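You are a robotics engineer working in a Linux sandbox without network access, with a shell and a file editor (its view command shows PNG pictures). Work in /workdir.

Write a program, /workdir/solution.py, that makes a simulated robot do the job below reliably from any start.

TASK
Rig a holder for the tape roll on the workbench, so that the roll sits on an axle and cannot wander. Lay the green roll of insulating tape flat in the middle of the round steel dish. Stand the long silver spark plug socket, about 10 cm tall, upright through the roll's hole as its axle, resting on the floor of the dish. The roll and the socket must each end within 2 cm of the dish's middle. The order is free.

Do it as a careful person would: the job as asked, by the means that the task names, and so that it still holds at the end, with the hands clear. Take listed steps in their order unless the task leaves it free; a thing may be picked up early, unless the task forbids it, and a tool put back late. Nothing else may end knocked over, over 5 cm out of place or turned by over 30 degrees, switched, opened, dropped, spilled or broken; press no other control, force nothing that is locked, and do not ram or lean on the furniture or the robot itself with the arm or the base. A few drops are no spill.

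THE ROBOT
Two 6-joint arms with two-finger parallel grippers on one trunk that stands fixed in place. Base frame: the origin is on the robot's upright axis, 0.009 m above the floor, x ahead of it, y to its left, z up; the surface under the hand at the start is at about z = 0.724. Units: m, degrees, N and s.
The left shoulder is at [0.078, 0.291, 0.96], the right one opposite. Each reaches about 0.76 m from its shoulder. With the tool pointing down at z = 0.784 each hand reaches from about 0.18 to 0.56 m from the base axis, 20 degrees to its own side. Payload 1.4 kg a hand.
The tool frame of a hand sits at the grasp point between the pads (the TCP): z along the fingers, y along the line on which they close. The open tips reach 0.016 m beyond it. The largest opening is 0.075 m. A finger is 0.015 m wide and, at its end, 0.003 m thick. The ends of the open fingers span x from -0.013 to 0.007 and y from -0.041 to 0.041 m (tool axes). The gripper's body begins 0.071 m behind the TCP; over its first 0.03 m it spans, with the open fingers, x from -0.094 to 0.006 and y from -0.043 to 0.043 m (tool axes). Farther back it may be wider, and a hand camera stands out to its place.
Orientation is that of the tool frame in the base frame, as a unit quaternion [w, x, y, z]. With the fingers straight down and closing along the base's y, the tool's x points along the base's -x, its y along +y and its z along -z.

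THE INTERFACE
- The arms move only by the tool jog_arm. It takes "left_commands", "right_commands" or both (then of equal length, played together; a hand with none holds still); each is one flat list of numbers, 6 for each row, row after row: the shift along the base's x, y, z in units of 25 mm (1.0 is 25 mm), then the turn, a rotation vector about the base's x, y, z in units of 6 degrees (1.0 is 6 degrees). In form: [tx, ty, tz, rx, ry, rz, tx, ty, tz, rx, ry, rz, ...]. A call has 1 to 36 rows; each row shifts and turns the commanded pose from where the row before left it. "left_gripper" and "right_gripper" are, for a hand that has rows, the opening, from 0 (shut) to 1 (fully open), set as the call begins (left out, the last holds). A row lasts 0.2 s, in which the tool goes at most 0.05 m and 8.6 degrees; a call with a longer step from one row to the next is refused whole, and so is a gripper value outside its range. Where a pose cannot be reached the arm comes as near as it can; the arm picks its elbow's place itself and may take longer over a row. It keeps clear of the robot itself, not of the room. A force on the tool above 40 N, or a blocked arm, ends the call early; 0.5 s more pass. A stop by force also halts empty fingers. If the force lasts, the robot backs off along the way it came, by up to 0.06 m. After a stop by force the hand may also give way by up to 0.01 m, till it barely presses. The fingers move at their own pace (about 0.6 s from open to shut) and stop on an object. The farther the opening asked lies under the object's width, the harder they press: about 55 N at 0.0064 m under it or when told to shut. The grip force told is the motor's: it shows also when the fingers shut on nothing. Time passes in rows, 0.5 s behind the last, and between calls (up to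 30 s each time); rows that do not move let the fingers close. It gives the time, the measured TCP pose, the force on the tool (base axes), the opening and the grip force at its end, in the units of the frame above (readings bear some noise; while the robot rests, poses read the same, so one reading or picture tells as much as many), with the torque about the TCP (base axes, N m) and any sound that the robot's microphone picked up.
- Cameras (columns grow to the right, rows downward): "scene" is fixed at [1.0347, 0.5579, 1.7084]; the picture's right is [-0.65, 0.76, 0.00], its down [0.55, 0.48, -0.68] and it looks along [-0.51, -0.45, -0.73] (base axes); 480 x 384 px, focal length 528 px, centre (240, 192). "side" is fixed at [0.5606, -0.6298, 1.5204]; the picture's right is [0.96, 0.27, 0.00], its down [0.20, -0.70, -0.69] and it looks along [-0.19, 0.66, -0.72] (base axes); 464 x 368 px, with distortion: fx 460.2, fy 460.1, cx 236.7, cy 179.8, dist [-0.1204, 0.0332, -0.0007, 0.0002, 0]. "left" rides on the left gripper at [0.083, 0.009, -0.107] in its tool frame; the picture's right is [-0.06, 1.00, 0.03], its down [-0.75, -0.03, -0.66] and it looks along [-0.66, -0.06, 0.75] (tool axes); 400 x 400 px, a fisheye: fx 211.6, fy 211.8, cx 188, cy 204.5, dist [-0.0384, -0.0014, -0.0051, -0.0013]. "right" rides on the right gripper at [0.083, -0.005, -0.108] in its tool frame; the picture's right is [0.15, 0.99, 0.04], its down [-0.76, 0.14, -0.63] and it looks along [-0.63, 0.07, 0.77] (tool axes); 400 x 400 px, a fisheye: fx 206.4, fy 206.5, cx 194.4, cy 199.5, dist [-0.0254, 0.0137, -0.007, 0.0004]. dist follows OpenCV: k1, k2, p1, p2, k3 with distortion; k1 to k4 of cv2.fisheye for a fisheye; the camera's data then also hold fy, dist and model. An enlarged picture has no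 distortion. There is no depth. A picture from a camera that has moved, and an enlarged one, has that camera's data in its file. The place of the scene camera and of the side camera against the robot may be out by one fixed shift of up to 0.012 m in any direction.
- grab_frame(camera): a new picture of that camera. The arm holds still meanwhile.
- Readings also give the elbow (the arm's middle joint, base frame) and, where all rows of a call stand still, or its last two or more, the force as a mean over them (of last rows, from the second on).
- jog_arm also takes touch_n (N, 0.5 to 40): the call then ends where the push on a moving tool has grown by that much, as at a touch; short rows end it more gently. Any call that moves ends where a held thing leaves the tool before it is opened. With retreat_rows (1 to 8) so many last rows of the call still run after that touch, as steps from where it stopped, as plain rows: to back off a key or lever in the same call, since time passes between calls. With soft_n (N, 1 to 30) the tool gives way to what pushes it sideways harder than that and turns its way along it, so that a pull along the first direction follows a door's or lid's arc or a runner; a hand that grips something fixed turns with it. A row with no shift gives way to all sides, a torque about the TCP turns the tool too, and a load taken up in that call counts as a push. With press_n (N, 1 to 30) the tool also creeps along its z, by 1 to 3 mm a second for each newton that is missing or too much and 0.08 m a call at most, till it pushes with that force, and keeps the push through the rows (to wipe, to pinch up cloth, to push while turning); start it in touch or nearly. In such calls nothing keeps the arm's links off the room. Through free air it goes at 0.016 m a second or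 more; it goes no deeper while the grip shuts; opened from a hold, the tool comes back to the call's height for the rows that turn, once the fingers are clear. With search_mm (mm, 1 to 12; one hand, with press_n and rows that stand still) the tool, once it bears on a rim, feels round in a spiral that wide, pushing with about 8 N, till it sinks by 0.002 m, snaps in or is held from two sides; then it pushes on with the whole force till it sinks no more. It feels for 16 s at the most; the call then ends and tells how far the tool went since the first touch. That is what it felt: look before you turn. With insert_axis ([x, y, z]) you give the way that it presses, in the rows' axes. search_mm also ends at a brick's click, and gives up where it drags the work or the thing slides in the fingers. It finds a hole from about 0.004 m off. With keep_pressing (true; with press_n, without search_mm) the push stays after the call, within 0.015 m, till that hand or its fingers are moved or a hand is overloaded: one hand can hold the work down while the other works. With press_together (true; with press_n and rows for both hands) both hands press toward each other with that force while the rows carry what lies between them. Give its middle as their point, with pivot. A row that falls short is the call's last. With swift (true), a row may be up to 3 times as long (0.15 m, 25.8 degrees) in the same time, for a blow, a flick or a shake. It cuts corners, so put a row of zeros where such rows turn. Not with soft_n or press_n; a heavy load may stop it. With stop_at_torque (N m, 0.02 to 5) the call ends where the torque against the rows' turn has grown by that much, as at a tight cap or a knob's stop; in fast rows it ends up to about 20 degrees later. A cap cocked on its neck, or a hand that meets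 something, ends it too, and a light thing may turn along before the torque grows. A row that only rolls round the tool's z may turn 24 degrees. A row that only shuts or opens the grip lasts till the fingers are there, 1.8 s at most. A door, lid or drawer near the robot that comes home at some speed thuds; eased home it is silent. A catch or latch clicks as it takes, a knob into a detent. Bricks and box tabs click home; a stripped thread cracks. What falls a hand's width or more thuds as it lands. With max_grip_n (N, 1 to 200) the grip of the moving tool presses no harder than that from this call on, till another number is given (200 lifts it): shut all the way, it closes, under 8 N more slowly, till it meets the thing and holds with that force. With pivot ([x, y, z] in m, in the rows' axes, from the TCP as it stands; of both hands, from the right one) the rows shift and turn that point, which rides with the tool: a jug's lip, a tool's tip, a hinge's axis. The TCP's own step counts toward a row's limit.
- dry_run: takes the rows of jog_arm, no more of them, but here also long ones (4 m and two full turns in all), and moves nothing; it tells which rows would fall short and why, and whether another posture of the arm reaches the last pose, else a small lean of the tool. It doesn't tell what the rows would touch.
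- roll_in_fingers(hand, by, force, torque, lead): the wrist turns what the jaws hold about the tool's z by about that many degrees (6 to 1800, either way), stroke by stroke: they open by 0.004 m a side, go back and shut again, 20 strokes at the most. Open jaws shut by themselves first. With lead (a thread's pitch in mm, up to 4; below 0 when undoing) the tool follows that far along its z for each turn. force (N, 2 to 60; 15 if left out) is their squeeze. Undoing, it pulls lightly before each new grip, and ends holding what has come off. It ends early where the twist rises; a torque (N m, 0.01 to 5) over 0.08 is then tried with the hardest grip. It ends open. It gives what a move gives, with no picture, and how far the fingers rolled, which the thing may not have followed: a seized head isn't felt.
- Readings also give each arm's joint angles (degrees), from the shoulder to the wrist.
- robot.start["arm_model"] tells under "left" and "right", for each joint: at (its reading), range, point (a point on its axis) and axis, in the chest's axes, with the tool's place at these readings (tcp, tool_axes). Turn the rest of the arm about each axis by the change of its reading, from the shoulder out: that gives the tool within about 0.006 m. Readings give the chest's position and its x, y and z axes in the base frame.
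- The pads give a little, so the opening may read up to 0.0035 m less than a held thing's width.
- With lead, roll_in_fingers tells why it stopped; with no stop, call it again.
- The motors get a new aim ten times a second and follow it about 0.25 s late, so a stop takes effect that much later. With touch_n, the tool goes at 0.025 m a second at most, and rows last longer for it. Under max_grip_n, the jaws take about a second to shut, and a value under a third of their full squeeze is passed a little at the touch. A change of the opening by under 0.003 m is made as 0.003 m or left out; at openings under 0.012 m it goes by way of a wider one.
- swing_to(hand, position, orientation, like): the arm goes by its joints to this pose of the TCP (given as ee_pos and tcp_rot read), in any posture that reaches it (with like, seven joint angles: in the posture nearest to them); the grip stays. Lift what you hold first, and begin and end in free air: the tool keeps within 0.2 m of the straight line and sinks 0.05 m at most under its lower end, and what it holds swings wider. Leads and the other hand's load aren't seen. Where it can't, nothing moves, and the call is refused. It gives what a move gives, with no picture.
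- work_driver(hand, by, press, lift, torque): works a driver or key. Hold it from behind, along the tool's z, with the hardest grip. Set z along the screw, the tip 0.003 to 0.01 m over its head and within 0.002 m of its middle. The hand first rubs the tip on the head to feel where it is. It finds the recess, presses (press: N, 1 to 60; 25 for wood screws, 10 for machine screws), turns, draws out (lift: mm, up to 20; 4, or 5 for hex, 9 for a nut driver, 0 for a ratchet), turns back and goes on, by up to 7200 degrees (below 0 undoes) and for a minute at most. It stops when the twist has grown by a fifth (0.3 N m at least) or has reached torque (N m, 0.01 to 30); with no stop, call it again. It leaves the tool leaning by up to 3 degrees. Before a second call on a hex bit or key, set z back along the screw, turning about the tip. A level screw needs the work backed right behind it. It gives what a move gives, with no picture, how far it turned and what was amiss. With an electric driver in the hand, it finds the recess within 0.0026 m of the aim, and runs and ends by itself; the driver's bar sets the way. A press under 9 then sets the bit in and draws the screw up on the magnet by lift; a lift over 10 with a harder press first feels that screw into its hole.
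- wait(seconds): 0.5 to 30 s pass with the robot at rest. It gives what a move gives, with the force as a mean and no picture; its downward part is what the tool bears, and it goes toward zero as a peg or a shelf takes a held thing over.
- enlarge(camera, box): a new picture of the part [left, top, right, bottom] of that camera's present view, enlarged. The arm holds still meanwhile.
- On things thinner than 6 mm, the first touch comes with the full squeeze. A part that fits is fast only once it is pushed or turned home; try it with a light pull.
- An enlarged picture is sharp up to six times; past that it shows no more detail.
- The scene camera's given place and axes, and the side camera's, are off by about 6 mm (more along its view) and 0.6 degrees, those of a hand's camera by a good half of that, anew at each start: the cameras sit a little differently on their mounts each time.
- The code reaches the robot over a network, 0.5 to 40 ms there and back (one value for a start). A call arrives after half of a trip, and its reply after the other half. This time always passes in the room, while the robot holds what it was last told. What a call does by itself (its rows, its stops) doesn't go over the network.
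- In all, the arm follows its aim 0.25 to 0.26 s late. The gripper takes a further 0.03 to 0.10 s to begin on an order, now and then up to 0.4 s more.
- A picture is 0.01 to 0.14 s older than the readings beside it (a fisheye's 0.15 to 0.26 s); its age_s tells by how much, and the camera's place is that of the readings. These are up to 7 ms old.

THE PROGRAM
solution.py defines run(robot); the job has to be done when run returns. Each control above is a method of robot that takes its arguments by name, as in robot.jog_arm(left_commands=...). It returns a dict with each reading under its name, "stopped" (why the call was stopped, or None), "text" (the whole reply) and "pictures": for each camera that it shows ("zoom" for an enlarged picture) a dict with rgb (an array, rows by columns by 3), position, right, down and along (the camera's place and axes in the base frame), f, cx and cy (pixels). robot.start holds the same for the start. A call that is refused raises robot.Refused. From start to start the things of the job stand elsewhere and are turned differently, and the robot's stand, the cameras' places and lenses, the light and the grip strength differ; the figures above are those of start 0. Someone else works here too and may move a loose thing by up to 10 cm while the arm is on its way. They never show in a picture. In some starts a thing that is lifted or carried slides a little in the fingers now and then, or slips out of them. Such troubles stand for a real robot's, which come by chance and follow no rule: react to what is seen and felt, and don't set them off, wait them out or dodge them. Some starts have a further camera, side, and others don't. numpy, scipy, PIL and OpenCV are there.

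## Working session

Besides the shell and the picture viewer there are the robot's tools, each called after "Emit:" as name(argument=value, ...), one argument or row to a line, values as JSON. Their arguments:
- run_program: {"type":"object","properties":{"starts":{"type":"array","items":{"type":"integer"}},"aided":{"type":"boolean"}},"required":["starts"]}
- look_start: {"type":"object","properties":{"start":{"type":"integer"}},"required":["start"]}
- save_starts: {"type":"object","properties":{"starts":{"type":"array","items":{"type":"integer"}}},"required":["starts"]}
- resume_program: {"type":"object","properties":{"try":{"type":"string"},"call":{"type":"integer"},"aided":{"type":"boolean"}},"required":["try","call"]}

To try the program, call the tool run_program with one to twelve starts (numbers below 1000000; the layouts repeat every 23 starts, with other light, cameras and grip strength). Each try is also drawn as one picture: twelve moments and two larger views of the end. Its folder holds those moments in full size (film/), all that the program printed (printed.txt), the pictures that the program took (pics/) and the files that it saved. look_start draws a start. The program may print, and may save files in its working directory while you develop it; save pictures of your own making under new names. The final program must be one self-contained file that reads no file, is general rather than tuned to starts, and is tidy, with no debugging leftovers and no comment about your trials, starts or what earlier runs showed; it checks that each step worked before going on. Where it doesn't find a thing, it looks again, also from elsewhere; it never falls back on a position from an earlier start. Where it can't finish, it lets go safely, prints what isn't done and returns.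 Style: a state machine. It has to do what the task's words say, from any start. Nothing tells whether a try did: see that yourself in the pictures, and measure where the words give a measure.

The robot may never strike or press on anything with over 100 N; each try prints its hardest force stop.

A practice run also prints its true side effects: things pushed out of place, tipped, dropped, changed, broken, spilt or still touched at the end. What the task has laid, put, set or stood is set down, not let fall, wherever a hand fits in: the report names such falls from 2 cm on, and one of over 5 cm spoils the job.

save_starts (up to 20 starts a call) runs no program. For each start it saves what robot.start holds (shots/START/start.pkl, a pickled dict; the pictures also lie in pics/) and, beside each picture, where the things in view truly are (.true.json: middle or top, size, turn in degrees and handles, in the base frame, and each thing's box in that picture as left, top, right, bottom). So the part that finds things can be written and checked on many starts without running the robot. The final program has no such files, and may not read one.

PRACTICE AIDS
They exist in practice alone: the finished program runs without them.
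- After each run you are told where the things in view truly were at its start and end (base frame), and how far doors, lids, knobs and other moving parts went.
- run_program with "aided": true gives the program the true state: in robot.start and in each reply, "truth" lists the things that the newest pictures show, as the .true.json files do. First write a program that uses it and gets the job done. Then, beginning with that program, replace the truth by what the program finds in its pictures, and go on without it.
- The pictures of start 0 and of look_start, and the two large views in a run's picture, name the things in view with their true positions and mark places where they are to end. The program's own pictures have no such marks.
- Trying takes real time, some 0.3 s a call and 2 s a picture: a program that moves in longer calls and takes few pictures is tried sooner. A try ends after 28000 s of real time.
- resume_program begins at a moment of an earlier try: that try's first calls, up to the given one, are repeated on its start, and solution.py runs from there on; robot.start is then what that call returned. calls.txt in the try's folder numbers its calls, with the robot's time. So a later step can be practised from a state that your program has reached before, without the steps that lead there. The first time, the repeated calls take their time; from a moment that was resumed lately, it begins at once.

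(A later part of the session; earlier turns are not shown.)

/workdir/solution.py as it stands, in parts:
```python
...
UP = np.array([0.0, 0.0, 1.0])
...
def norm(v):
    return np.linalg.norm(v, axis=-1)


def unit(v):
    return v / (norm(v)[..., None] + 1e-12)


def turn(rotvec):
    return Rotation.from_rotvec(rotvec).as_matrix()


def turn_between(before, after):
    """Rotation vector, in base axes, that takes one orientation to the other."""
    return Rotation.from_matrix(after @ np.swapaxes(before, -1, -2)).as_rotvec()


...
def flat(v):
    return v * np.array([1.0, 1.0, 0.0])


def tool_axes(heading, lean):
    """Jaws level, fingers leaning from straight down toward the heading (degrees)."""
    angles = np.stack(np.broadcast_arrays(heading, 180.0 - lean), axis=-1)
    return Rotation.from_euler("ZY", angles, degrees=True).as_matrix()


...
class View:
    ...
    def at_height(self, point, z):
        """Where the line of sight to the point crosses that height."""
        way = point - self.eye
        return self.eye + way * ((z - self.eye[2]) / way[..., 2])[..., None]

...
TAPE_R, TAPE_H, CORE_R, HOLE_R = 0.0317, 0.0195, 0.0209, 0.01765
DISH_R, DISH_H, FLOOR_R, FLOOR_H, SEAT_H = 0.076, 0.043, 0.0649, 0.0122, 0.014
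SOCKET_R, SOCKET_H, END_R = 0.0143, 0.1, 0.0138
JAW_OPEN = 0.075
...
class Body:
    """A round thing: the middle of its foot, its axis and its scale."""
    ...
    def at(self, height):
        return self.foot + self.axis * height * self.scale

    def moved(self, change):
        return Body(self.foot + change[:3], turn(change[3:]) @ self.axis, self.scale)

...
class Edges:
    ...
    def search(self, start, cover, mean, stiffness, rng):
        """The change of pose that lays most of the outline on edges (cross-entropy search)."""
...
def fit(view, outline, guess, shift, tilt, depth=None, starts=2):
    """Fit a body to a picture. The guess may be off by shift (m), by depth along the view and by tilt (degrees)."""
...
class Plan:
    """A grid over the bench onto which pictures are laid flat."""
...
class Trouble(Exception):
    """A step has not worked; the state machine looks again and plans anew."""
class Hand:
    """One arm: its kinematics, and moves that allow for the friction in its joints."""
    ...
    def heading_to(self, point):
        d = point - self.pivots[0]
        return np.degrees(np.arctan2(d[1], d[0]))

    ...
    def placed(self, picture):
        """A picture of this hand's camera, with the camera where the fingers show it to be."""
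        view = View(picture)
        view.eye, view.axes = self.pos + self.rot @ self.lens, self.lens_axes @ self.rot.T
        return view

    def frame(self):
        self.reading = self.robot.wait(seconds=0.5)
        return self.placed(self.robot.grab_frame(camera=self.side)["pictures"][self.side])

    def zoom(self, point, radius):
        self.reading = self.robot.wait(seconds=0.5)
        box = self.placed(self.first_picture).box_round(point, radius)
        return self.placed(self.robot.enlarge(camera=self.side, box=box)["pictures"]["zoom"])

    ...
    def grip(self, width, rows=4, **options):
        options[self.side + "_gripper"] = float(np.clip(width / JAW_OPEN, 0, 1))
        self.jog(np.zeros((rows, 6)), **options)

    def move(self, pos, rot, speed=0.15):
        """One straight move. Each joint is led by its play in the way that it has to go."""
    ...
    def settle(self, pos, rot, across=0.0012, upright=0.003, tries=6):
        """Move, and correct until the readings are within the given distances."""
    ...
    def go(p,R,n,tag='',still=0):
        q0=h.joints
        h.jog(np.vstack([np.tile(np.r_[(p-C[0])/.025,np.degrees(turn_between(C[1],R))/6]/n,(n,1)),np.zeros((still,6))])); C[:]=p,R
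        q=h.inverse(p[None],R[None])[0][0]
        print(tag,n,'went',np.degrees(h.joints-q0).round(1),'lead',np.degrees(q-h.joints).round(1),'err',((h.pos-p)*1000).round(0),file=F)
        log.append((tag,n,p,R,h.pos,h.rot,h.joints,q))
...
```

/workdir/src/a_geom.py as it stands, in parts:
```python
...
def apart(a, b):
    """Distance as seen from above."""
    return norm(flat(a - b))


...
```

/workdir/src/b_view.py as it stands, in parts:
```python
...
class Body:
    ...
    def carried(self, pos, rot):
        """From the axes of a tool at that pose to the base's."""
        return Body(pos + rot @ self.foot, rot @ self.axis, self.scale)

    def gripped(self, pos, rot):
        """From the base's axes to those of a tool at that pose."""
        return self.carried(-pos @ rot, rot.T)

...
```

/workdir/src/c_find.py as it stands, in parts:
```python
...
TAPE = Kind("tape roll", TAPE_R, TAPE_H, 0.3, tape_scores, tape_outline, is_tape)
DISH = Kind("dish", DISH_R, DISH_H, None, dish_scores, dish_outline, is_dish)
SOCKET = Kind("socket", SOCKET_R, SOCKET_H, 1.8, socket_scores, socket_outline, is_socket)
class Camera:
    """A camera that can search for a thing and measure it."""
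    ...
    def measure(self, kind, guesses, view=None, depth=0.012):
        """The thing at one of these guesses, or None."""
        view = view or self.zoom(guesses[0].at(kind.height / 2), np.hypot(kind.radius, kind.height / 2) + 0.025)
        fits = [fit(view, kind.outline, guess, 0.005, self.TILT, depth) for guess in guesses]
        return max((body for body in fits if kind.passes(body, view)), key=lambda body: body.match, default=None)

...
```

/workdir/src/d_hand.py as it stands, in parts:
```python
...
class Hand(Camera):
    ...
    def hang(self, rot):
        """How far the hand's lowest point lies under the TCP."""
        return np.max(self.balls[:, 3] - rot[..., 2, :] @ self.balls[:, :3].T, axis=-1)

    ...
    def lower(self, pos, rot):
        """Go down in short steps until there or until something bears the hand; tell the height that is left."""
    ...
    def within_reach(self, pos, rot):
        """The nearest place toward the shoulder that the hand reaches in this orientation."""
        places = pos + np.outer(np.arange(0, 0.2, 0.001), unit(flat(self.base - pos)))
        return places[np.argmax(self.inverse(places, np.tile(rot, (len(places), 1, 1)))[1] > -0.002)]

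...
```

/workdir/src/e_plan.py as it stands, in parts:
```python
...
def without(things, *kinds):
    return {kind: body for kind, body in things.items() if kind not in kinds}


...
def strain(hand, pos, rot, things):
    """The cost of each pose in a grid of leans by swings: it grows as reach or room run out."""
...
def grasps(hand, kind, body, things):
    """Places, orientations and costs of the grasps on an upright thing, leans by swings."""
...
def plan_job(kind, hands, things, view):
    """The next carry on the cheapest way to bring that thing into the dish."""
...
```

```bash
cd /workdir && cat > src/f_job.py <<'E'
# ---------------------------------------------------------------- the job

class State(Enum):
    SURVEY = auto()
    DECIDE = auto()
    PICK = auto()
    SET_ASIDE = auto()
    LAY = auto()
    INSERT = auto()
    WITHDRAW = auto()
    GIVE_UP = auto()
    END = auto()


class Rigging:
    """The state machine. Each state is the method of its name and returns the next state."""

    MAX_SETBACKS, MAX_CARRIES = 10, 14
    CENTRED = 0.016  # from the dish's middle; leaves a margin for the cameras

    def __init__(self, robot):
        self.robot = robot
        self.hands = [Hand(robot, name) for name in ("left", "right")]
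        self.cameras = [Camera(robot, name) for name in ("scene", "side") if name in robot.start["pictures"]]
        self.bench = self.scale = None
        self.things = {}
        self.job = None
        self.held = None  # the carried thing, in tool axes
        self.carries = 0
        self.setbacks = []

    def run(self):
        state = State.SURVEY
        while state is not State.END:
            try:
                state = getattr(self, state.name.lower())()
            except (Trouble, self.robot.Refused) as trouble:
                print(f"{state.name}: {trouble}")
                self.setbacks.append(trouble)
                state = State.WITHDRAW if len(self.setbacks) < self.MAX_SETBACKS else State.GIVE_UP

    # ---- states

    def survey(self):
        """Find all that is not in the hand, if need be from other viewpoints."""
        missing = [kind for kind in (DISH, TAPE, SOCKET) if not (self.held and kind is self.job.kind)]
        for cameras in self.viewpoints():
            if self.bench or self.gauge(cameras):
                missing = [kind for kind in missing if not self.locate(kind, cameras)]
            if not missing:
                return State.DECIDE
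        print("Not found:", ", ".join(kind.name for kind in missing))
        self.things = without(self.things, *missing)
        return State.GIVE_UP

    def decide(self):
        if not self.held:
            if not self.undone():
                print("Done: the roll lies in the middle of the dish and the socket stands through it.")
                return State.END
            self.carries += 1
            if self.carries > self.MAX_CARRIES:
                return State.GIVE_UP
            kind = SOCKET if self.in_dish(self.things[TAPE].foot) else TAPE
            self.job = plan_job(kind, self.hands, self.things, self.cameras[0].frame())
            return State.PICK
        if self.job.spot is not None:
            return State.SET_ASIDE
        return State.LAY if self.job.kind is TAPE else State.INSERT

    def pick(self):
        kind, hand = self.job.kind, self.job.hand
        body = self.things[kind]
        for other in self.hands:
            if other is not hand:
                self.park(other)
        self.find_from_above(kind, self.best_grasp()[1])
        pos, rot = self.best_grasp()
        self.travel(hand, pos, rot)
        self.watch_neighbours(pos, kind)
        hover = max(0.05, body.at(kind.height)[2] + 0.06 - (pos + rot @ hand.lens)[2], 0.07 * (kind is SOCKET))
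        hand.move(hand.within_reach(pos + hover * UP, rot), rot)
        self.align(kind)
        if apart(hand.within_reach(pos, rot), pos) > 0.01:
            raise Trouble(f"the {kind.name} is out of this grasp's reach")
        hand.settle(hand.within_reach(pos + 0.04 * UP, rot), rot, 0.002)
        if hand.lower(pos, rot) > 0.008:
            raise Trouble(f"the fingers did not get down round the {kind.name}")
        hand.grip(0.0, kind.weight * self.scale ** 3, max_grip_n=30 if kind is TAPE else 200)
        self.held = body.gripped(hand.pos, hand.rot)
        self.check_grip()
        self.rise(hand)
        self.check_grip()
        return State.DECIDE

    def set_aside(self):
        """Put the held thing on a bare spot, for another grasp or to clear the way."""
        hand = self.job.hand
        pos, rot = self.stance(self.job.spot, without(self.things, self.job.kind))
        self.travel(hand, pos, rot)
        self.watch_neighbours(pos)
        hand.settle(hand.within_reach(pos + 0.03 * UP, rot), rot, 0.005)
        self.set_down(pos, rot, 0.02)
        return State.WITHDRAW

    def lay(self):
        hand, seat = self.job.hand, self.things[DISH].at(SEAT_H)
        pos, rot = self.come_over_dish(TILTS)
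        hand.move(hand.within_reach(pos + 0.075 * UP, rot), rot)
        self.align(DISH)
        pos, rot = self.stance(seat, without(self.things, TAPE, DISH), TILTS)
        hand.settle(hand.within_reach(pos + 0.04 * UP, rot), rot, 0.003)
        self.set_down(pos, rot, 0.012)
        return State.WITHDRAW

    def insert(self):
        hand, seat = self.job.hand, self.things[DISH].at(SEAT_H)
        rot = self.come_over_dish()[1]
        tape = self.things[TAPE]

        def pose(foot):
            upright = turn(np.cross(rot @ self.held.axis, UP)) @ rot
            return foot - upright @ self.held.foot, upright

        hole = tape.at(TAPE_H)
        for _ in range(4):
            for height in (0.035, 0.014):
                pos, upright = pose(hole + height * UP)
                hand.settle(hand.within_reach(pos, upright), upright, 0.003)
                self.measure_socket_and_roll()
            hand.settle(*pose(hole + 0.008 * UP), 0.001)
            if hand.lower(*pose(tape.at(0.4 * TAPE_H))) < 0.005:
                break
        else:
            raise Trouble("the socket does not go into the roll's hole")
        seat = self.things[DISH].at(SEAT_H)
        if apart(seat, hole) < 0.006:
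            seat = tape.foot
        else:
            pos, upright = pose(seat + 0.006 * UP)
            for step in np.linspace(hand.pos, hand.within_reach(pos, upright), 2 + int(apart(seat, hole) / 0.005))[1:]:
                hand.move(step, upright)
        self.set_down(*pose(seat), 0.008)
        return State.WITHDRAW

    def withdraw(self):
        """Take the working hand up and out of the cameras' way."""
        if self.job:
            hand = self.job.hand
            if self.held and self.grip_holds():
                self.travel(hand, *self.stance(self.things[self.job.kind].foot, {}))
            else:
                self.held = None
                if hand.opening < 0.9 * JAW_OPEN:
                    hand.grip(1.0)
                self.travel(hand, *hand.home)
        return State.SURVEY

    def give_up(self):
        try:
            if self.held and self.grip_holds():
                self.job = self.job._replace(spot=self.things[self.job.kind].foot)
                self.set_aside()
            self.withdraw()
        except (Trouble, self.robot.Refused) as trouble:
            print(f"GIVE_UP: {trouble}")
        print("Not done:", "; ".join(self.undone() or ["the result could not be confirmed"]))
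        return State.END

    # ---- looking

    def viewpoints(self):
        """Cameras to search with: as the arms stand, then with each hand in turn looking round."""
        yield self.cameras
        for hand in self.hands:
            self.park(hand)
        for hand in self.hands:
            for outward in (40, 0, -35, 70):
                self.park(hand, outward)
                yield [*self.cameras, hand]
            self.park(hand)

    def gauge(self, cameras):
        """The bench's height and the things' scale, from how large the roll looks."""
        level = self.hands[0].base[2] - 0.16
        seen = {camera: camera.search(TAPE, Plan(), level, level / BENCH_H, 3, depth=0.1) for camera in cameras}
        seen = {camera: body for camera, body in seen.items() if body}
        if not seen:
            return False
        self.scale = np.mean([body.eye[2] / (BENCH_H + (body.eye - body.foot)[2] / body.scale) for body in seen.values()])
        self.bench = BENCH_H * self.scale
        feet = {camera: body.eye + (body.foot - body.eye) * self.scale / body.scale for camera, body in seen.items()}
        self.things[TAPE] = Body(flat(np.mean(list(feet.values()), axis=0)) + self.bench * UP, UP, self.scale)
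        for camera, foot in feet.items():
            camera.offset += foot - self.things[TAPE].foot
        return True

    def locate(self, kind, cameras):
        """Look where the thing was, then everywhere."""
        def sightings():
            if kind in self.things:
                yield from (camera.measure(kind, [self.things[kind]]) for camera in cameras)
            yield from (camera.search(kind, Plan(), self.bench, self.scale, 5) for camera in cameras)

        body = next(filter(None, sightings()), None)
        if body:
            self.things[kind] = self.resting(kind, body)
        return body is not None

    def resting(self, kind, body):
        """The body, moved along its line of sight to the height of what it stands on."""
        def foot_on(floor):
            return flat(at_height(body.eye, body.at(kind.height), floor + kind.height * self.scale)) + floor * UP

        seated = foot_on(self.bench + SEAT_H * self.scale)
        return Body(seated if kind is not DISH and self.in_dish(seated) else foot_on(self.bench), UP, self.scale)

    def in_dish(self, point):
        return DISH in self.things and apart(point, self.things[DISH].foot) < FLOOR_R * self.scale

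    def undone(self):
        def near(a, b, distance):
            return a in self.things and b in self.things and apart(self.things[a].foot, self.things[b].foot) < distance

        goals = {"the roll is not in the middle of the dish": near(TAPE, DISH, self.CENTRED),
                 "the socket does not stand through it there": near(SOCKET, DISH, self.CENTRED) and near(SOCKET, TAPE, 0.012)}
        return [text for text, reached in goals.items() if not reached]

    def find_from_above(self, kind, rot):
        """Bring the thing into the hand camera's view, and correct the hand's pose by it."""
        hand, known = self.job.hand, self.things[kind]
        sight = rot @ hand.lens_axes[2]
        places = flat(known.foot - np.outer(np.arange(0, 0.3, 0.01), unit(flat(sight)))) + self.cruising(hand, rot) * UP
        in_view = unit(known.at(kind.height / 2) - places - rot @ hand.lens) @ sight > np.cos(np.radians(36))
        self.travel(hand, places[np.argmax(in_view)], rot)
        body = hand.search(kind, Plan(known.foot[:2], (0.16, 0.16)), known.foot[2], self.scale, 2)
        self.correct(kind, body, 0.045)

    def align(self, kind, view=None):
        """Correct the hand's pose by a close look at the thing."""
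        hand, known = self.job.hand, self.things[kind]
        body = (hand.measure(kind, [known], view)
                or hand.search(kind, Plan(known.foot[:2], (0.12, 0.12)), known.foot[2], self.scale, 1))
        self.correct(kind, body, 0.022)

    def correct(self, kind, body, leeway):
        """Make the hand's pose agree with its view of a thing that stands upright at a known place."""
        hand = self.job.hand
        if not body:
            raise Trouble(f"the hand's camera does not find the {kind.name}")
        level = turn(np.cross(body.axis, UP) @ hand.rot * (0.5 if kind is SOCKET else 1.0))
        error = hand.pos + hand.rot @ level @ body.gripped(hand.pos, hand.rot).at(kind.height) - self.things[kind].at(kind.height)
        if norm(error) > leeway:
            raise Trouble(f"the {kind.name} is not where it was")
        hand.skew, hand.offset = hand.skew @ level, hand.offset + error

    def watch_neighbours(self, place, *others):
        """Before the hand goes down, see that nothing near has been moved."""
        for kind, known in without(self.things, self.job.kind, *others).items():
            if apart(known.foot, place) < 0.28 + kind.radius and self.locate(kind, self.cameras):
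                if apart(known.foot, self.things[kind].foot) > 0.015:
                    raise Trouble(f"the {kind.name} is not where it was")

    def measure_socket_and_roll(self):
        """From one picture: the roll's place, the dish's middle against it, and how the socket sits in the fingers."""
        hand = self.job.hand
        self.check_grip()
        top, bottom = self.held.carried(hand.pos, hand.rot).at(SOCKET_H), self.things[TAPE].foot
        view = hand.zoom((top + bottom) / 2, norm(top - bottom) / 2 + 0.015)
        self.align(TAPE, view)
        view = hand.placed(view.picture)
        dish = hand.measure(DISH, [self.things[DISH]], view)
        if dish:
            self.things[DISH] = self.resting(DISH, dish)
        known = self.held.carried(hand.pos, hand.rot)
        socket = max((fit(view, shaft_outline, known.moved(np.r_[-slide * known.axis, 0, 0, 0]), 0.004, 3)
                      for slide in (0.0, 0.01)), key=lambda body: body.match)
        if socket.match < 0.4:
            raise Trouble("the socket is not seen in the fingers")
        self.held = socket.gripped(hand.pos, hand.rot)

    # ---- moving

    def cruising(self, hand, rot):
        """The TCP's height at which hand and load pass over the things."""
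        return self.bench + SOCKET_H * self.scale + 0.045 + hand.hang(rot) if self.bench else hand.base[2] + 0.08

    def rise(self, hand):
        for _ in range(2):
            height = self.cruising(hand, hand.rot)
            if hand.pos[2] < height - 0.012:
                hand.move(hand.within_reach(flat(hand.pos) + height * UP, hand.rot), hand.rot, 0.1)

    def travel(self, hand, pos, rot):
        """Rise, then go over the things to above that place."""
        self.rise(hand)
        hand.move(hand.within_reach(flat(pos) + max(pos[2], self.cruising(hand, rot)) * UP, rot), rot)

    def park(self, hand, outward=40):
        heading = np.sign(hand.base[1]) * outward
        rot = tool_axes(heading, 20)
        pos = flat(hand.base) + turn(np.radians(heading) * UP) @ [0.28, 0, self.cruising(hand, rot) + 0.09]
        if norm(hand.pos - pos) > 0.03:
            self.travel(hand, pos, rot)

    def best_grasp(self):
        kind = self.job.kind
        pos, rot, cost = grasps(self.job.hand, kind, self.things[kind], without(self.things, kind))
        best = np.unravel_index(np.argmin(cost + self.job.onward[:, None]), cost.shape)
        return pos[best], rot[best]

    def stance(self, foot, things, tilts=np.zeros(1)):
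        """The best pose of the hand that stands the held thing there."""
        hand = self.job.hand
        lean = np.degrees(np.arctan2(-self.held.axis[0], -self.held.axis[2]))
        rot = tool_axes(hand.heading_to(foot) + SWINGS, lean + tilts[:, None])
        pos = foot - rot @ self.held.foot
        scraping = np.maximum(self.bench + 0.003 + hand.hang(rot) - pos[..., 2], 0) * (tilts[:, None] > 0)
        cost = strain(hand, pos, rot, things) + 0.1 * tilts[:, None] + 500 * scraping
        best = np.unravel_index(np.argmin(cost), cost.shape)
        return pos[best], rot[best]

    def come_over_dish(self, *tilts):
        """Find the dish with the hand's camera and go above it; tell the pose that ends in its middle."""
        seat, things = self.things[DISH].at(SEAT_H), without(self.things, self.job.kind, TAPE, DISH)
        self.find_from_above(DISH, self.stance(seat, things, *tilts)[1])
        self.watch_neighbours(seat, TAPE, DISH)
        pos, rot = self.stance(seat, things, *tilts)
        if apart(self.job.hand.within_reach(pos, rot), pos) > (0.015 if self.job.kind is TAPE else 0.003):
            self.job = self.job._replace(spot=self.things[self.job.kind].foot)
            raise Trouble("the dish is out of this grasp's reach")
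        self.travel(self.job.hand, pos, rot)
        self.check_grip()
        return pos, rot

    def set_down(self, pos, rot, doubt):
        """Lower the held thing until it is borne, near the height expected, and only then let go."""
        hand = self.job.hand
        gap = hand.lower(pos - doubt * UP, rot) - doubt
        self.check_grip()
        if gap > doubt:
            raise Trouble(f"the {self.job.kind.name} has come to rest too high")
        self.things[self.job.kind] = Body(self.held.carried(flat(hand.pos) + pos[2] * UP, hand.rot).foot, UP, self.scale)
        self.held = None
        hand.grip(1.0)

    def grip_holds(self):
        return -0.008 < self.job.hand.opening - 2 * self.job.kind.radius * self.scale < 0.003

    def check_grip(self):
        if not self.grip_holds():
            raise Trouble(f"the {self.job.kind.name} is not in the fingers")


def run(robot):
    Rigging(robot).run()
E
cat > dev/spy.py <<'E'


# ======== development wrapper
import pickle, time, traceback
_run=run
NOSIDE=False
def instrument(pr,T):
    np.set_printoptions(precision=4,suppress=True,linewidth=220)
    mm=lambda v:(np.asarray(v)*1000).round(1)
    def wrap(cls,name,after=None,before=None):
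        f=getattr(cls,name)
        def g(*a,**k):
            if before: before(*a,**k)
            r=f(*a,**k)
            if after: after(r,*a,**k)
            return r
        setattr(cls,name,g)
    tr=lambda:' '.join(f"{n[0]}{T[n]['centre']}t{T[n].get('tilt')}" for n in('insulating tape','steel parts dish','spark plug socket') if n in T)
    for st in State:
        if st is not State.END: wrap(Rigging,st.name.lower(),before=lambda s,st=st:pr('==',st.name,tr()))
    wrap(Rigging,'survey',lambda r,s:pr(' things',{k.name:(b.foot.round(3),b.axis.round(2)) if b.axis[2]<.999 else b.foot.round(3) for k,b in s.things.items()},s.scale))
    wrap(Rigging,'decide',lambda r,s:s.job and r is State.PICK and pr(' job',round(s.job.cost,2),s.job.kind.name,s.job.hand.name,s.job.spot))
    wrap(Hand,'move',lambda r,s,p,R,*a,**k:pr('      mv',s.name[0],p.round(3),'lean %.0f'%np.degrees(np.arccos(-R[2,2])),mm(s.pos-p),np.degrees(turn_between(R,s.rot)).round(1),s.reading[s.name+'_contact_force'],s.opening))
    wrap(Hand,'lower',lambda r,s,*a,**k:pr('  lower gap',mm(r),tr()))
    wrap(Hand,'grip',lambda r,s,*a,**k:pr('  grip',s.opening))
    wrap(Rigging,'correct',lambda r,s,k,*a:pr('  correct',k.name,'offset',mm(s.job.hand.offset),'skew',np.degrees(turn_between(np.eye(3),s.job.hand.skew)).round(1)))
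    wrap(Rigging,'measure_socket_and_roll',lambda r,s:pr('  held',mm(s.held.foot),s.held.axis.round(3),'foot-hole',mm(s.held.carried(s.job.hand.pos,s.job.hand.rot).foot-s.things[TAPE].at(TAPE_H)),'tape-dish',mm(s.things[TAPE].foot-s.things[DISH].foot),tr()))
    G=Camera.measure.__globals__; of=G['fit']
    def f2(view,o,g,*a,**k):
        b=of(view,o,g,*a,**k); pr('    fit',o.__name__[:6],'%.2f'%b.match,b.matches.round(2)[:11],'at',b.foot.round(3),'moved',mm(b.foot-g.foot).round(0),np.degrees(b.axis[:2]).round(1)); FITS.append((view,o,g,b)); return b
    G['fit']=f2
FITS=[]
def run(robot):
    T={}; rec=[]; F=open('log.txt','w')
    def pr(*a): print(f'{len(rec):3d}',*a,file=F); F.flush()
    def upd(r):
        for t in r.get('truth',[]): T[t['name']]=t
    upd(robot.start)
    class Spy:
        start=dict(robot.start); Refused=robot.Refused
        if NOSIDE: start['pictures']={k:v for k,v in start['pictures'].items() if k!='side'}
        def __getattr__(s,n):
            f=getattr(robot,n)
            def g(**k):
                r=f(**k); upd(r); rec.append((n,k,r if n in('grab_frame','enlarge') else {a:b for a,b in r.items() if a!='pictures'}))
                odd=[x for x in r if x not in robot.start and x!='truth' and 'mean' not in x]
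                if r.get('stopped') or (odd and n=='jog_arm'): pr('  !!',r.get('stopped'),{x:r[x] for x in odd})
                return r
            return g
    instrument(pr,T)
    import builtins
    globals()['print']=lambda *a,**k:(builtins.print(*a,**k),None if k else pr('PRINT',*a))
    try: _run(Spy())
    finally:
        for n,k,r in rec:
            for p in r.get('pictures',{}).values(): p['rgb']=cv2.imencode('.png',p['rgb'])[1]
        pickle.dump((Spy.start,rec),open('rec.pkl','wb'))
E
cat > dev/build.sh <<'E'
#!/bin/sh
cd /workdir; cat src/[a-y]_*.py > solution.py
[ "$1" = dev ] && cat dev/spy.py >> solution.py
[ "$1" = noside ] && sed 's/^NOSIDE=False/NOSIDE=True/' dev/spy.py >> solution.py
python -c "import ast;ast.parse(open('/workdir/solution.py').read())"; wc -l solution.py
E
chmod +x dev/build.sh; sh dev/build.sh dev; df -h /workdir | tail -1
```

```text
1179 solution.py
/dev/vda        252G  1.9G   80G   3% /
```

Emit:
run_program(
  starts=[0,2,12],
  aided=true,
)

```text
start 0: the program ran to its end; ended at 106 s after 129 calls; force stops 0; side effects: none; picture: runs/011_start0/film.png
truly, at the start (base frame, m): insulating tape middle [0.474, -0.107, 0.733], turned 21.0 degrees; steel parts dish middle [0.619, 0.069, 0.744], turned 29.0 degrees; spark plug socket middle [0.344, -0.024, 0.77], turned -142.0 degrees; ratchet middle [0.262, -0.4, 0.739], turned -139.0 degrees; extension bar middle [0.317, -0.494, 0.733], turned -170.0 degrees; socket middle [0.399, -0.437, 0.737], turned -102.0 degrees; new spark plug middle [0.185, -0.639, 0.735], turned -33.0 degrees; spark plug carton middle [0.19, -0.633, 0.732], turned -123.0 degrees; funnel middle [0.308, -0.717, 0.786], turned -117.0 degrees; lid middle [0.403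, -0.803, 0.931], turned -139.0 degrees; wire brush middle [0.081, -0.614, 0.742], turned -135.0 degrees; spare jack stand release lever middle [0.218, -0.823, 0.892], turned to -0.0 degrees (shut 0.0, open 48.0); spare jack stand post middle [0.232, -0.86, 0.918], slid to -0.0 (shut 0.0, open 0.127); new air filter middle [0.145, -0.744, 0.733], turned -106.0 degrees; motor oil bottle middle [0.403, -0.803, 0.831], turned -139.0 degrees; spare jack stand middle [0.233, -0.861, 0.842], turned -126.0 degrees
truly, at the end (base frame, m): insulating tape middle [0.625, 0.07, 0.746], turned 61.0 degrees; steel parts dish middle [0.619, 0.069, 0.744], turned 29.0 degrees; spark plug socket middle [0.629, 0.07, 0.783], turned -140.0 degrees; extension bar middle [0.317, -0.494, 0.733], turned -170.0 degrees; ratchet middle [0.262, -0.4, 0.739], turned -139.0 degrees; socket middle [0.399, -0.437, 0.737], turned -102.0 degrees; new spark plug middle [0.185, -0.639, 0.735], turned -33.0 degrees; spark plug carton middle [0.19, -0.633, 0.732], turned -123.0 degrees; funnel middle [0.308, -0.717, 0.786], turned -117.0 degrees; wire brush middle [0.081, -0.614, 0.742], turned -135.0 degrees; lid middle [0.403, -0.803, 0.931], turned -139.0 degrees; spare jack stand release lever middle [0.218, -0.823, 0.892], turned to -0.0 degrees (shut 0.0, open 48.0); new air filter middle [0.145, -0.744, 0.733], turned -106.0 degrees; motor oil bottle middle [0.403, -0.803, 0.831], turned -139.0 degrees; spare jack stand post middle [0.232, -0.86, 0.918], slid to -0.0 (shut 0.0, open 0.127); spare jack stand middle [0.233, -0.861, 0.842], turned -126.0 degrees
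truly, parts that move: spare jack stand release lever turns from 0 (shut) to 48 (open) degrees: -0 at the start, -0 to -0 on the way, -0 at the end; spare jack stand post slides from 0 (shut) to 127 (open) mm: -0 at the start, -0 to -0 on the way, -0 at the end
Done: the roll lies in the middle of the dish and the socket stands through it.

start 2: the program ran to its end; ended at 106 s after 120 calls; force stops 0; side effects: none; picture: runs/011_start2/film.png
truly, at the start (base frame, m): insulating tape middle [0.378, -0.043, 0.743], turned 126.0 degrees; steel parts dish middle [0.665, 0.316, 0.754], turned 61.0 degrees; spark plug socket middle [0.475, 0.215, 0.78], turned -84.0 degrees; ratchet middle [0.306, -0.31, 0.75], turned -97.0 degrees; extension bar middle [0.392, -0.378, 0.743], turned -117.0 degrees; new spark plug middle [0.28, -0.544, 0.746], turned 10.0 degrees; funnel middle [0.434, -0.526, 0.796], turned -95.0 degrees; spark plug carton middle [0.278, -0.536, 0.743], turned -80.0 degrees; socket middle [0.459, -0.28, 0.747], turned -123.0 degrees; wire brush middle [0.172, -0.539, 0.753], turned -124.0 degrees; new air filter middle [0.228, -0.608, 0.743], turned -134.0 degrees; spare jack stand release lever middle [0.318, -0.701, 0.904], turned to -0.0 degrees (shut 0.0, open 48.0); lid middle [0.502, -0.638, 0.943], turned -136.0 degrees; motor oil bottle middle [0.502, -0.638, 0.842], turned -136.0 degrees; spare jack stand post middle [0.336, -0.736, 0.929], slid to -0.0 (shut 0.0, open 0.128); spare jack stand middle [0.337, -0.737, 0.853], turned -120.0 degrees
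truly, at the end (base frame, m): insulating tape middle [0.672, 0.315, 0.757], turned 160.0 degrees; steel parts dish middle [0.665, 0.316, 0.754], turned 61.0 degrees; spark plug socket middle [0.675, 0.314, 0.794], turned -58.0 degrees; spare jack stand release lever middle [0.318, -0.701, 0.904], turned to -0.0 degrees (shut 0.0, open 48.0); new spark plug middle [0.28, -0.544, 0.746], turned 10.0 degrees; spark plug carton middle [0.278, -0.536, 0.743], turned -80.0 degrees; wire brush middle [0.172, -0.539, 0.753], turned -124.0 degrees; funnel middle [0.434, -0.526, 0.796], turned -95.0 degrees; new air filter middle [0.228, -0.608, 0.743], turned -134.0 degrees; ratchet middle [0.306, -0.31, 0.75], turned -97.0 degrees; lid middle [0.502, -0.638, 0.943], turned -136.0 degrees; extension bar middle [0.392, -0.378, 0.743], turned -117.0 degrees; spare jack stand middle [0.337, -0.737, 0.853], turned -120.0 degrees; motor oil bottle middle [0.502, -0.638, 0.842], turned -136.0 degrees; socket middle [0.459, -0.28, 0.747], turned -123.0 degrees
truly, parts that move: spare jack stand release lever turns from 0 (shut) to 48 (open) degrees: -0 at the start, -0 to -0 on the way, -0 at the end; spare jack stand post slides from 0 (shut) to 128 (open) mm: -0 at the start, -0 to -0 on the way, -0 at the end
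PICK: the tape roll is not where it was
Done: the roll lies in the middle of the dish and the socket stands through it.

start 12: the program ran to its end; ended at 112 s after 125 calls; force stops 0; side effects: none; picture: runs/011_start12/film.png
truly, at the start (base frame, m): insulating tape middle [0.544, 0.054, 0.828], turned 16.0 degrees; steel parts dish middle [0.485, 0.489, 0.841], turned -85.0 degrees; spark plug socket middle [0.536, 0.271, 0.87], turned 122.0 degrees; ratchet middle [0.592, -0.172, 0.836], turned -132.0 degrees; new spark plug middle [0.689, -0.423, 0.831], turned -1.0 degrees; spark plug carton middle [0.689, -0.414, 0.828], turned -91.0 degrees; wire brush middle [0.604, -0.52, 0.838], turned -91.0 degrees; extension bar middle [0.754, -0.242, 0.828], turned -77.0 degrees; socket middle [0.716, -0.12, 0.833], turned -50.0 degrees; new air filter middle [0.699, -0.549, 0.846], turned -101.0 degrees; plastic tub middle [0.802, 0.276, 0.864], turned -131.0 degrees; funnel middle [0.808, -0.425, 0.888], turned -136.0 degrees
truly, at the end (base frame, m): insulating tape middle [0.489, 0.487, 0.843], turned 69.0 degrees; steel parts dish middle [0.485, 0.489, 0.841], turned -85.0 degrees; spark plug socket middle [0.486, 0.487, 0.885], turned 144.0 degrees; wire brush middle [0.604, -0.52, 0.838], turned -91.0 degrees; plastic tub middle [0.802, 0.276, 0.864], turned -131.0 degrees
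LAY: the tape roll has come to rest too high
Done: the roll lies in the middle of the dish and the socket stands through it.
```

```bash
cd /workdir && ls && ls runs && wc -l src/*.py dev/*.py && cat src/a_geom.py src/b_view.py
```

```text
dev
pics
runs
shots
solution.py
src
start0
003_start0
004_start17
005_start13
006_start0
006_start12
006_start9
008_start17
009_start0
009_start12
009_start2
009_start9
010_start12
011_start0
011_start12
011_start2
   61 src/a_geom.py
  245 src/b_view.py
  173 src/c_find.py
  181 src/d_hand.py
  106 src/e_plan.py
  356 src/f_job.py
   71 dev/aided1.py
  108 dev/aided2.py
   42 dev/c1.py
   24 dev/c2.py
   27 dev/cam.py
    9 dev/common.py
   23 dev/exp5.py
   58 dev/explib.py
   16 dev/fr.py
    6 dev/k1.py
   17 dev/k2.py
   33 dev/kin.py
   36 dev/lib.py
   19 dev/mont.py
   13 dev/o1.py
   10 dev/o2.py
   21 dev/p1.py
   19 dev/reach.py
   13 dev/sh.py
   57 dev/spy.py
   14 dev/t1.py
   12 dev/t2.py
   21 dev/t3.py
   20 dev/t4.py
   15 dev/t5.py
   24 dev/t6.py
   20 dev/t7.py
   15 dev/tile.py
    9 dev/v1.py
   16 dev/v2.py
 1910 total
"""Lay the tape roll in the middle of the steel dish and stand the socket through it."""
from collections import namedtuple
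from enum import Enum, auto

import cv2
import numpy as np
from scipy import ndimage
from scipy.spatial.transform import Rotation

UP = np.array([0.0, 0.0, 1.0])


# ---------------------------------------------------------------- geometry

def norm(v):
    return np.linalg.norm(v, axis=-1)


def unit(v):
    return v / (norm(v)[..., None] + 1e-12)


def turn(rotvec):
    return Rotation.from_rotvec(rotvec).as_matrix()


def turn_between(before, after):
    """Rotation vector, in base axes, that takes one orientation to the other."""
    return Rotation.from_matrix(after @ np.swapaxes(before, -1, -2)).as_rotvec()


def angle_about(axis, a, b):
    """The turn about the axis that takes direction a to direction b."""
    a, b = np.cross(axis, a), np.cross(axis, b)
    return np.arctan2(np.sum(np.cross(a, b) * axis, axis=-1), np.sum(a * b, axis=-1))


def turned(axis, angles, vectors):
    return Rotation.from_rotvec(axis * angles[:, None]).apply(vectors)


def flat(v):
    return v * np.array([1.0, 1.0, 0.0])


def apart(a, b):
    """Distance as seen from above."""
    return norm(flat(a - b))


def at_height(eye, point, z):
    """Where the line of sight to the point crosses that height."""
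    return eye + (point - eye) * (z - eye[2]) / (point[2] - eye[2])


def tool_axes(heading, lean):
    """Jaws level, fingers leaning from straight down toward the heading (degrees)."""
    angles = np.stack(np.broadcast_arrays(heading, 180.0 - lean), axis=-1)
    return Rotation.from_euler("ZY", angles.reshape(-1, 2), degrees=True).as_matrix().reshape(*angles.shape[:-1], 3, 3)


# ---------------------------------------------------------------- pictures

class View:
    """One picture with its camera."""

    def __init__(self, picture):
        self.picture, self.rgb = picture, picture["rgb"].astype(np.float32)
        self.eye = np.array(picture["position"], float)
        self.axes = np.array([picture["right"], picture["down"], picture["along"]], float)
        self.f = np.array([picture["f"], picture.get("fy", picture["f"])])
        self.centre = np.array([picture["cx"], picture["cy"]]) - 0.5
        self.fisheye = picture.get("model") == "fisheye"
        self.dist = picture.get("dist")
        self.size = np.array(self.rgb.shape[1::-1])

    def distort(self, xy):
        k, r2 = self.dist, np.sum(xy * xy, axis=-1, keepdims=True)
        if k is None:
            return xy
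        if self.fisheye:
            r2 = np.minimum(r2, 1.8)
            return xy * (1 + r2 * (k[0] + r2 * (k[1] + r2 * (k[2] + r2 * k[3]))))
        r2, skew = np.minimum(r2, 1.5), np.array([k[3], k[2]])
        return xy * (1 + r2 * (k[0] + r2 * (k[1] + r2 * k[4])) + 2 * (xy @ skew)[..., None]) + r2 * skew

    def project(self, points):
        v = (points - self.eye) @ self.axes.T
        if self.fisheye:
            xy = unit(v[..., :2]) * np.arctan2(norm(v[..., :2]), v[..., 2])[..., None]
        else:
            xy = v[..., :2] / np.maximum(v[..., 2:], 1e-3)
        return self.distort(xy) * self.f + self.centre

    def ray(self, pixels):
        seen = xy = (np.asarray(pixels, float) - self.centre) / self.f
        for _ in range(8):
            xy = xy + seen - self.distort(xy)
        r = norm(xy)[..., None]
        v = (unit(xy) * np.sin(r), np.cos(r)) if self.fisheye else (xy, np.ones_like(r))
        return unit(np.concatenate(v, axis=-1)) @ self.axes

    def covers(self, pixels, border=0):
        inside = np.all((pixels >= border) & (pixels <= self.size - 1 - border), axis=-1)
        return inside & (norm((pixels - self.centre) / self.f) < 1.0) if self.fisheye else inside

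    def box_round(self, point, radius):
        """The box of pixels that holds a ball; not so small that enlarging it shows nothing more."""
        half = np.clip(radius / self.metres_per_pixel(point), self.size.min() / 12, self.size.min() / 3)
        middle = np.clip(self.project(point), half, self.size - half)
        return [int(v) for v in np.r_[middle - half, middle + half]]

    def metres_per_pixel(self, point):
        across = unit(np.cross(point - self.eye, self.axes[1])) * 1e-3
        return 1e-3 / norm(self.project(point + across) - self.project(point))


def sample(image, pixels):
    return cv2.remap(image, np.clip(pixels, -9, 9999).astype(np.float32), None, cv2.INTER_LINEAR,
                     borderMode=cv2.BORDER_REPLICATE)


# ---------------------------------------------------------------- shapes

# Proportions of the things, for a socket 0.1 m long; their common scale is measured.
TAPE_R, TAPE_H, CORE_R, HOLE_R = 0.0322, 0.0198, 0.02123, 0.01793
DISH_R, DISH_H, FLOOR_R, FLOOR_H, SEAT_H = 0.0778, 0.0435, 0.0664, 0.012, 0.014
SOCKET_R, SOCKET_H, END_R, BORE_R = 0.0144, 0.1, 0.0138, 0.01085
BENCH_H = 0.787

ANY, GREEN, DARK = range(3)  # kinds of edge, by what lies on their inner side


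class Body:
    """A round thing: the middle of its foot, its axis, its scale and a spoke that turns with it."""

    def __init__(self, foot, axis=UP, scale=1.0, spoke=(1.0, 0.3, 0.2)):
        self.foot, self.axis, self.scale = np.array(foot, float), unit(np.array(axis, float)), scale
        self.spoke = unit(spoke - self.axis * (self.axis @ spoke))

    def at(self, height):
        return self.foot + self.axis * height * self.scale

    def moved(self, change):
        rot = turn(change[3:])
        return Body(self.foot + change[:3], rot @ self.axis, self.scale, rot @ self.spoke)

    def carried(self, pos, rot):
        """From the axes of a tool at that pose to the base's."""
        return Body(pos + rot @ self.foot, rot @ self.axis, self.scale)

    def gripped(self, pos, rot):
        """From the base's axes to those of a tool at that pose."""
        return self.carried(-pos @ rot, rot.T)

    def facing(self, eye, radius):
        """Directions toward the eye and across, and the angle at which the wall turns away."""
        toward = eye - self.foot
        toward = toward - self.axis * (toward @ self.axis)
        limb = np.arccos(min(0.99, radius * self.scale / norm(toward)))
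        return unit(toward), np.cross(self.axis, unit(toward)), limb

    def arc(self, eye, radius, height, start, end, count, kind):
        toward, across, _ = self.facing(eye, radius)
        angles = np.linspace(start, end, count)[:, None]
        outward = np.cos(angles) * toward + np.sin(angles) * across
        return self.at(height) + outward * radius * self.scale, outward, kind

    def flanks(self, eye, radius, low, high, count, kind):
        toward, across, limb = self.facing(eye, radius)
        spine = self.at(np.linspace(low, high, count)[:, None])
        outwards = [np.cos(limb) * toward + side * np.sin(limb) * across for side in (-1, 1)]
        return [(spine + out * radius * self.scale, np.tile(out, (count, 1)), kind) for out in outwards]


def tape_outline(body, eye):
    limb = body.facing(eye, TAPE_R)[2]
    return [body.arc(eye, CORE_R, TAPE_H, -3.1, 3.1, 70, -GREEN),
            body.arc(eye, HOLE_R, TAPE_H, -3.1, 3.1, 40, DARK),
            body.arc(eye, TAPE_R, TAPE_H, limb, 2 * np.pi - limb, 50, GREEN),
            body.arc(eye, TAPE_R, TAPE_H, -limb, limb, 30, ANY),
            body.arc(eye, TAPE_R, 0, -limb, limb, 20, GREEN),
            *body.flanks(eye, TAPE_R, 0.002, TAPE_H - 0.002, 8, GREEN)]


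def dish_outline(body, eye):
    return [body.arc(eye, DISH_R, DISH_H, -3.1, 3.1, 120, ANY),
            body.arc(eye, FLOOR_R, FLOOR_H, 1.5, 2 * np.pi - 1.5, 60, ANY)]


def shaft_outline(body, eye):
    """The socket as seen from the side."""
    limb = 0.85 * body.facing(eye, SOCKET_R)[2]
    return [*body.flanks(eye, SOCKET_R, 0.003, SOCKET_H - 0.003, 50, ANY),
            body.arc(eye, END_R, 0, -limb, limb, 24, ANY), body.arc(eye, END_R, SOCKET_H, -limb, limb, 24, ANY)]


def socket_outline(body, eye):
    """The socket with its six-sided bore."""
    flats = turned(body.axis, np.arange(6) * np.pi / 3, body.spoke)
    steps = np.linspace(-0.48, 0.48, 10)[:, None]
    return [*shaft_outline(body, eye), body.arc(eye, END_R, SOCKET_H, 1.4, 2 * np.pi - 1.4, 26, ANY),
            *((body.at(SOCKET_H) + (out + steps * np.cross(body.axis, out)) * BORE_R * body.scale, out, DARK)
              for out in flats)]


def finger_outline(rot, opening):
    """The outline of both fingertips for a body whose foot is the TCP."""
    edges = [((6.6, 2.6, 12.4), (6.6, 7.0, -11.6), 12), ((6.6, -1.2, 10.4), (6.6, 1.3, -26.6), 12),
             ((4.6, 0.0, 14.4), (-3.4, 0.0, 14.4), 5), ((-8.2, 0.0, 11.4), (-26.7, 0.0, -13.6), 14),
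             ((5.9, 0.5, 14.4), (5.9, 2.0, 14.4), 3)]  # mm, tool axes, y from the pad
    lines = [(np.linspace(a, b, count) / 1000 + [0, opening / 2, 0]) * [1, side, 1] @ rot.T
             for side in (-1, 1) for a, b, count in edges]
    return lambda body, eye: [(body.foot + line, rot @ [0.3, 1, 0], ANY) for line in lines]


# ---------------------------------------------------------------- fitting outlines to edges

class Edges:
    """The edges of a picture that run beside an outline, and how the outline moves with its body."""

    def __init__(self, view, outline, body, reach):
        curves = outline(body, view.eye)
        offsets = np.arange(-reach - 2, reach + 3)
        pixels, normals, contrast = [], [], []
        for points, outward, kind in curves:
            px = view.project(points)
            along = np.gradient(px, axis=0)
            normal = unit(along[:, ::-1] * [1, -1])
            normal *= np.sign(np.sum(normal * (view.project(points + 1e-3 * outward) - px)))
            strip = px[:, None] + offsets[:, None] * normal[:, None]
            colour = sum(sample(view.rgb, strip + t * along[:, None]) for t in (-0.4, -0.2, 0, 0.2, 0.4)) / 5
            fall = -ndimage.gaussian_filter(colour, (0.7, 1, 0), order=(0, 1, 0), mode="nearest")
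            if kind == ANY:
                signal = np.sqrt(fall.mean(axis=2) ** 2 + 6 * fall.var(axis=2))
            else:
                signal = np.sign(kind) * (fall[..., 1] - fall[..., 0] if abs(kind) == GREEN else -fall.mean(axis=2))
            contrast.append(signal * view.covers(strip, 2))
            pixels.append(px)
            normals.append(normal)
        self.curve = np.concatenate([np.full(len(px), i) for i, px in enumerate(pixels)])
        self.pixels, self.normals, c = np.vstack(pixels), np.vstack(normals), np.vstack(contrast)
        left, mid, right = c[:, 1:-3], c[:, 2:-2], c[:, 3:-1]
        usual = np.median(np.abs(c), axis=1, keepdims=True)
        floor = 0.5 + 1.2 * np.minimum(usual, np.median(usual))
        self.strength = ((mid > left) & (mid >= right) & (mid > 0)) * mid ** 2 / (mid ** 2 + 4 * floor ** 2)
        self.place = offsets[2:-2] + (right - left) / (2 * np.maximum(2 * mid - left - right, 1e-6))
        self.reach = reach
        moved = [np.vstack([points for points, _, _ in outline(body.moved(d), view.eye)]) for d in 1e-4 * np.eye(6)]
        self.slope = np.sum((view.project(np.array(moved)) - self.pixels) * self.normals, axis=2).T / 1e-4

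    def search(self, start, cover, mean, stiffness, rng):
        """The change of pose that lays most of the outline on edges (cross-entropy search)."""
        rows, best = np.arange(len(self.slope)), start
        least = 0.001 * cover
        for width in np.geomspace(max(1.5, self.reach / 8), 1.2, 5):
            taps = np.arange(-int(2 * width) - 1, int(2 * width) + 2)
            near = np.exp(ndimage.grey_dilation(np.log(self.strength + 1e-6), mode="constant", cval=-14,
                                                structure=-(taps[None] / width) ** 2 / 2))
            near = np.pad(near, ((0, 0), (1, 1)))
            tries = best + rng.standard_normal((3000, 6)) @ np.linalg.cholesky(cover).T
            tries[0] = best
            column = np.clip(tries @ self.slope.T + self.reach + 1.5, 0, near.shape[1] - 1).astype(int)
            score = near[rows, column].mean(axis=1) - 0.003 * np.sum((tries - mean) @ stiffness * (tries - mean), axis=1)
            elite = tries[np.argsort(-score)[:40]]
            best, cover = elite[0], np.cov(elite.T) + least
        return best

    def refine(self, change, mean, stiffness):
        """Least squares on the nearest edges: the change, its covariance and each point's support."""
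        rows = np.arange(len(self.slope))
        for width in (2.0, 1.5, 1.2, 1.0, 1.0):
            weights = self.strength * np.exp(-(self.place - (self.slope @ change)[:, None]) ** 2 / (2 * width ** 2))
            pick = weights.argmax(axis=1)
            support = weights[rows, pick]
            weighted = self.slope.T * support
            cover = np.linalg.inv(weighted @ self.slope + stiffness)
            change = cover @ (weighted @ np.where(support > 0, self.place[rows, pick], 0) + stiffness @ mean)
        return change, cover, support


def fit(view, outline, guess, shift, tilt, depth=None, starts=3):
    """Fit a body to a picture. The guess may be off by shift (m), by depth along the view and by tilt (degrees)."""
    sight = unit(guess.foot - view.eye)
    prior = np.diag(np.repeat([shift, np.radians(tilt)], 3) ** 2)
    prior[:3, :3] += ((depth or shift) ** 2 - shift ** 2) * np.outer(sight, sight)
    prior[3:, 3:] += 0.04 * np.outer(guess.axis, guess.axis)
    stiffness = np.linalg.inv(prior)
    swing = shift + 0.001 * tilt + 0.04 * (depth or 0) / norm(guess.foot - view.eye)
    reach = int(np.clip(2.5 * swing / view.metres_per_pixel(guess.foot), 8, 70))
    rng, bodies = np.random.default_rng(0), []
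    for _ in range(starts):
        guess, total = guess.moved(np.r_[0, 0, 0, guess.axis * np.pi / 3 / starts]), np.zeros(6)
        for span in (reach, max(6, reach // 3)):
            edges = Edges(view, outline, guess.moved(total), span)
            change = edges.search(np.zeros(6), prior * (span / reach) ** 2, -total, stiffness, rng)
            total += edges.refine(change, -total, stiffness)[0]
        edges = Edges(view, outline, guess.moved(total), 8)
        change, cover, support = edges.refine(np.zeros(6), -total, stiffness)
        body = guess.moved(total + change)
        body.eye, body.cover, body.match = view.eye, cover, support.mean()
        body.matches = np.bincount(edges.curve, support) / np.bincount(edges.curve)
        bodies.append(body)
    return max(bodies, key=lambda body: body.match)
```

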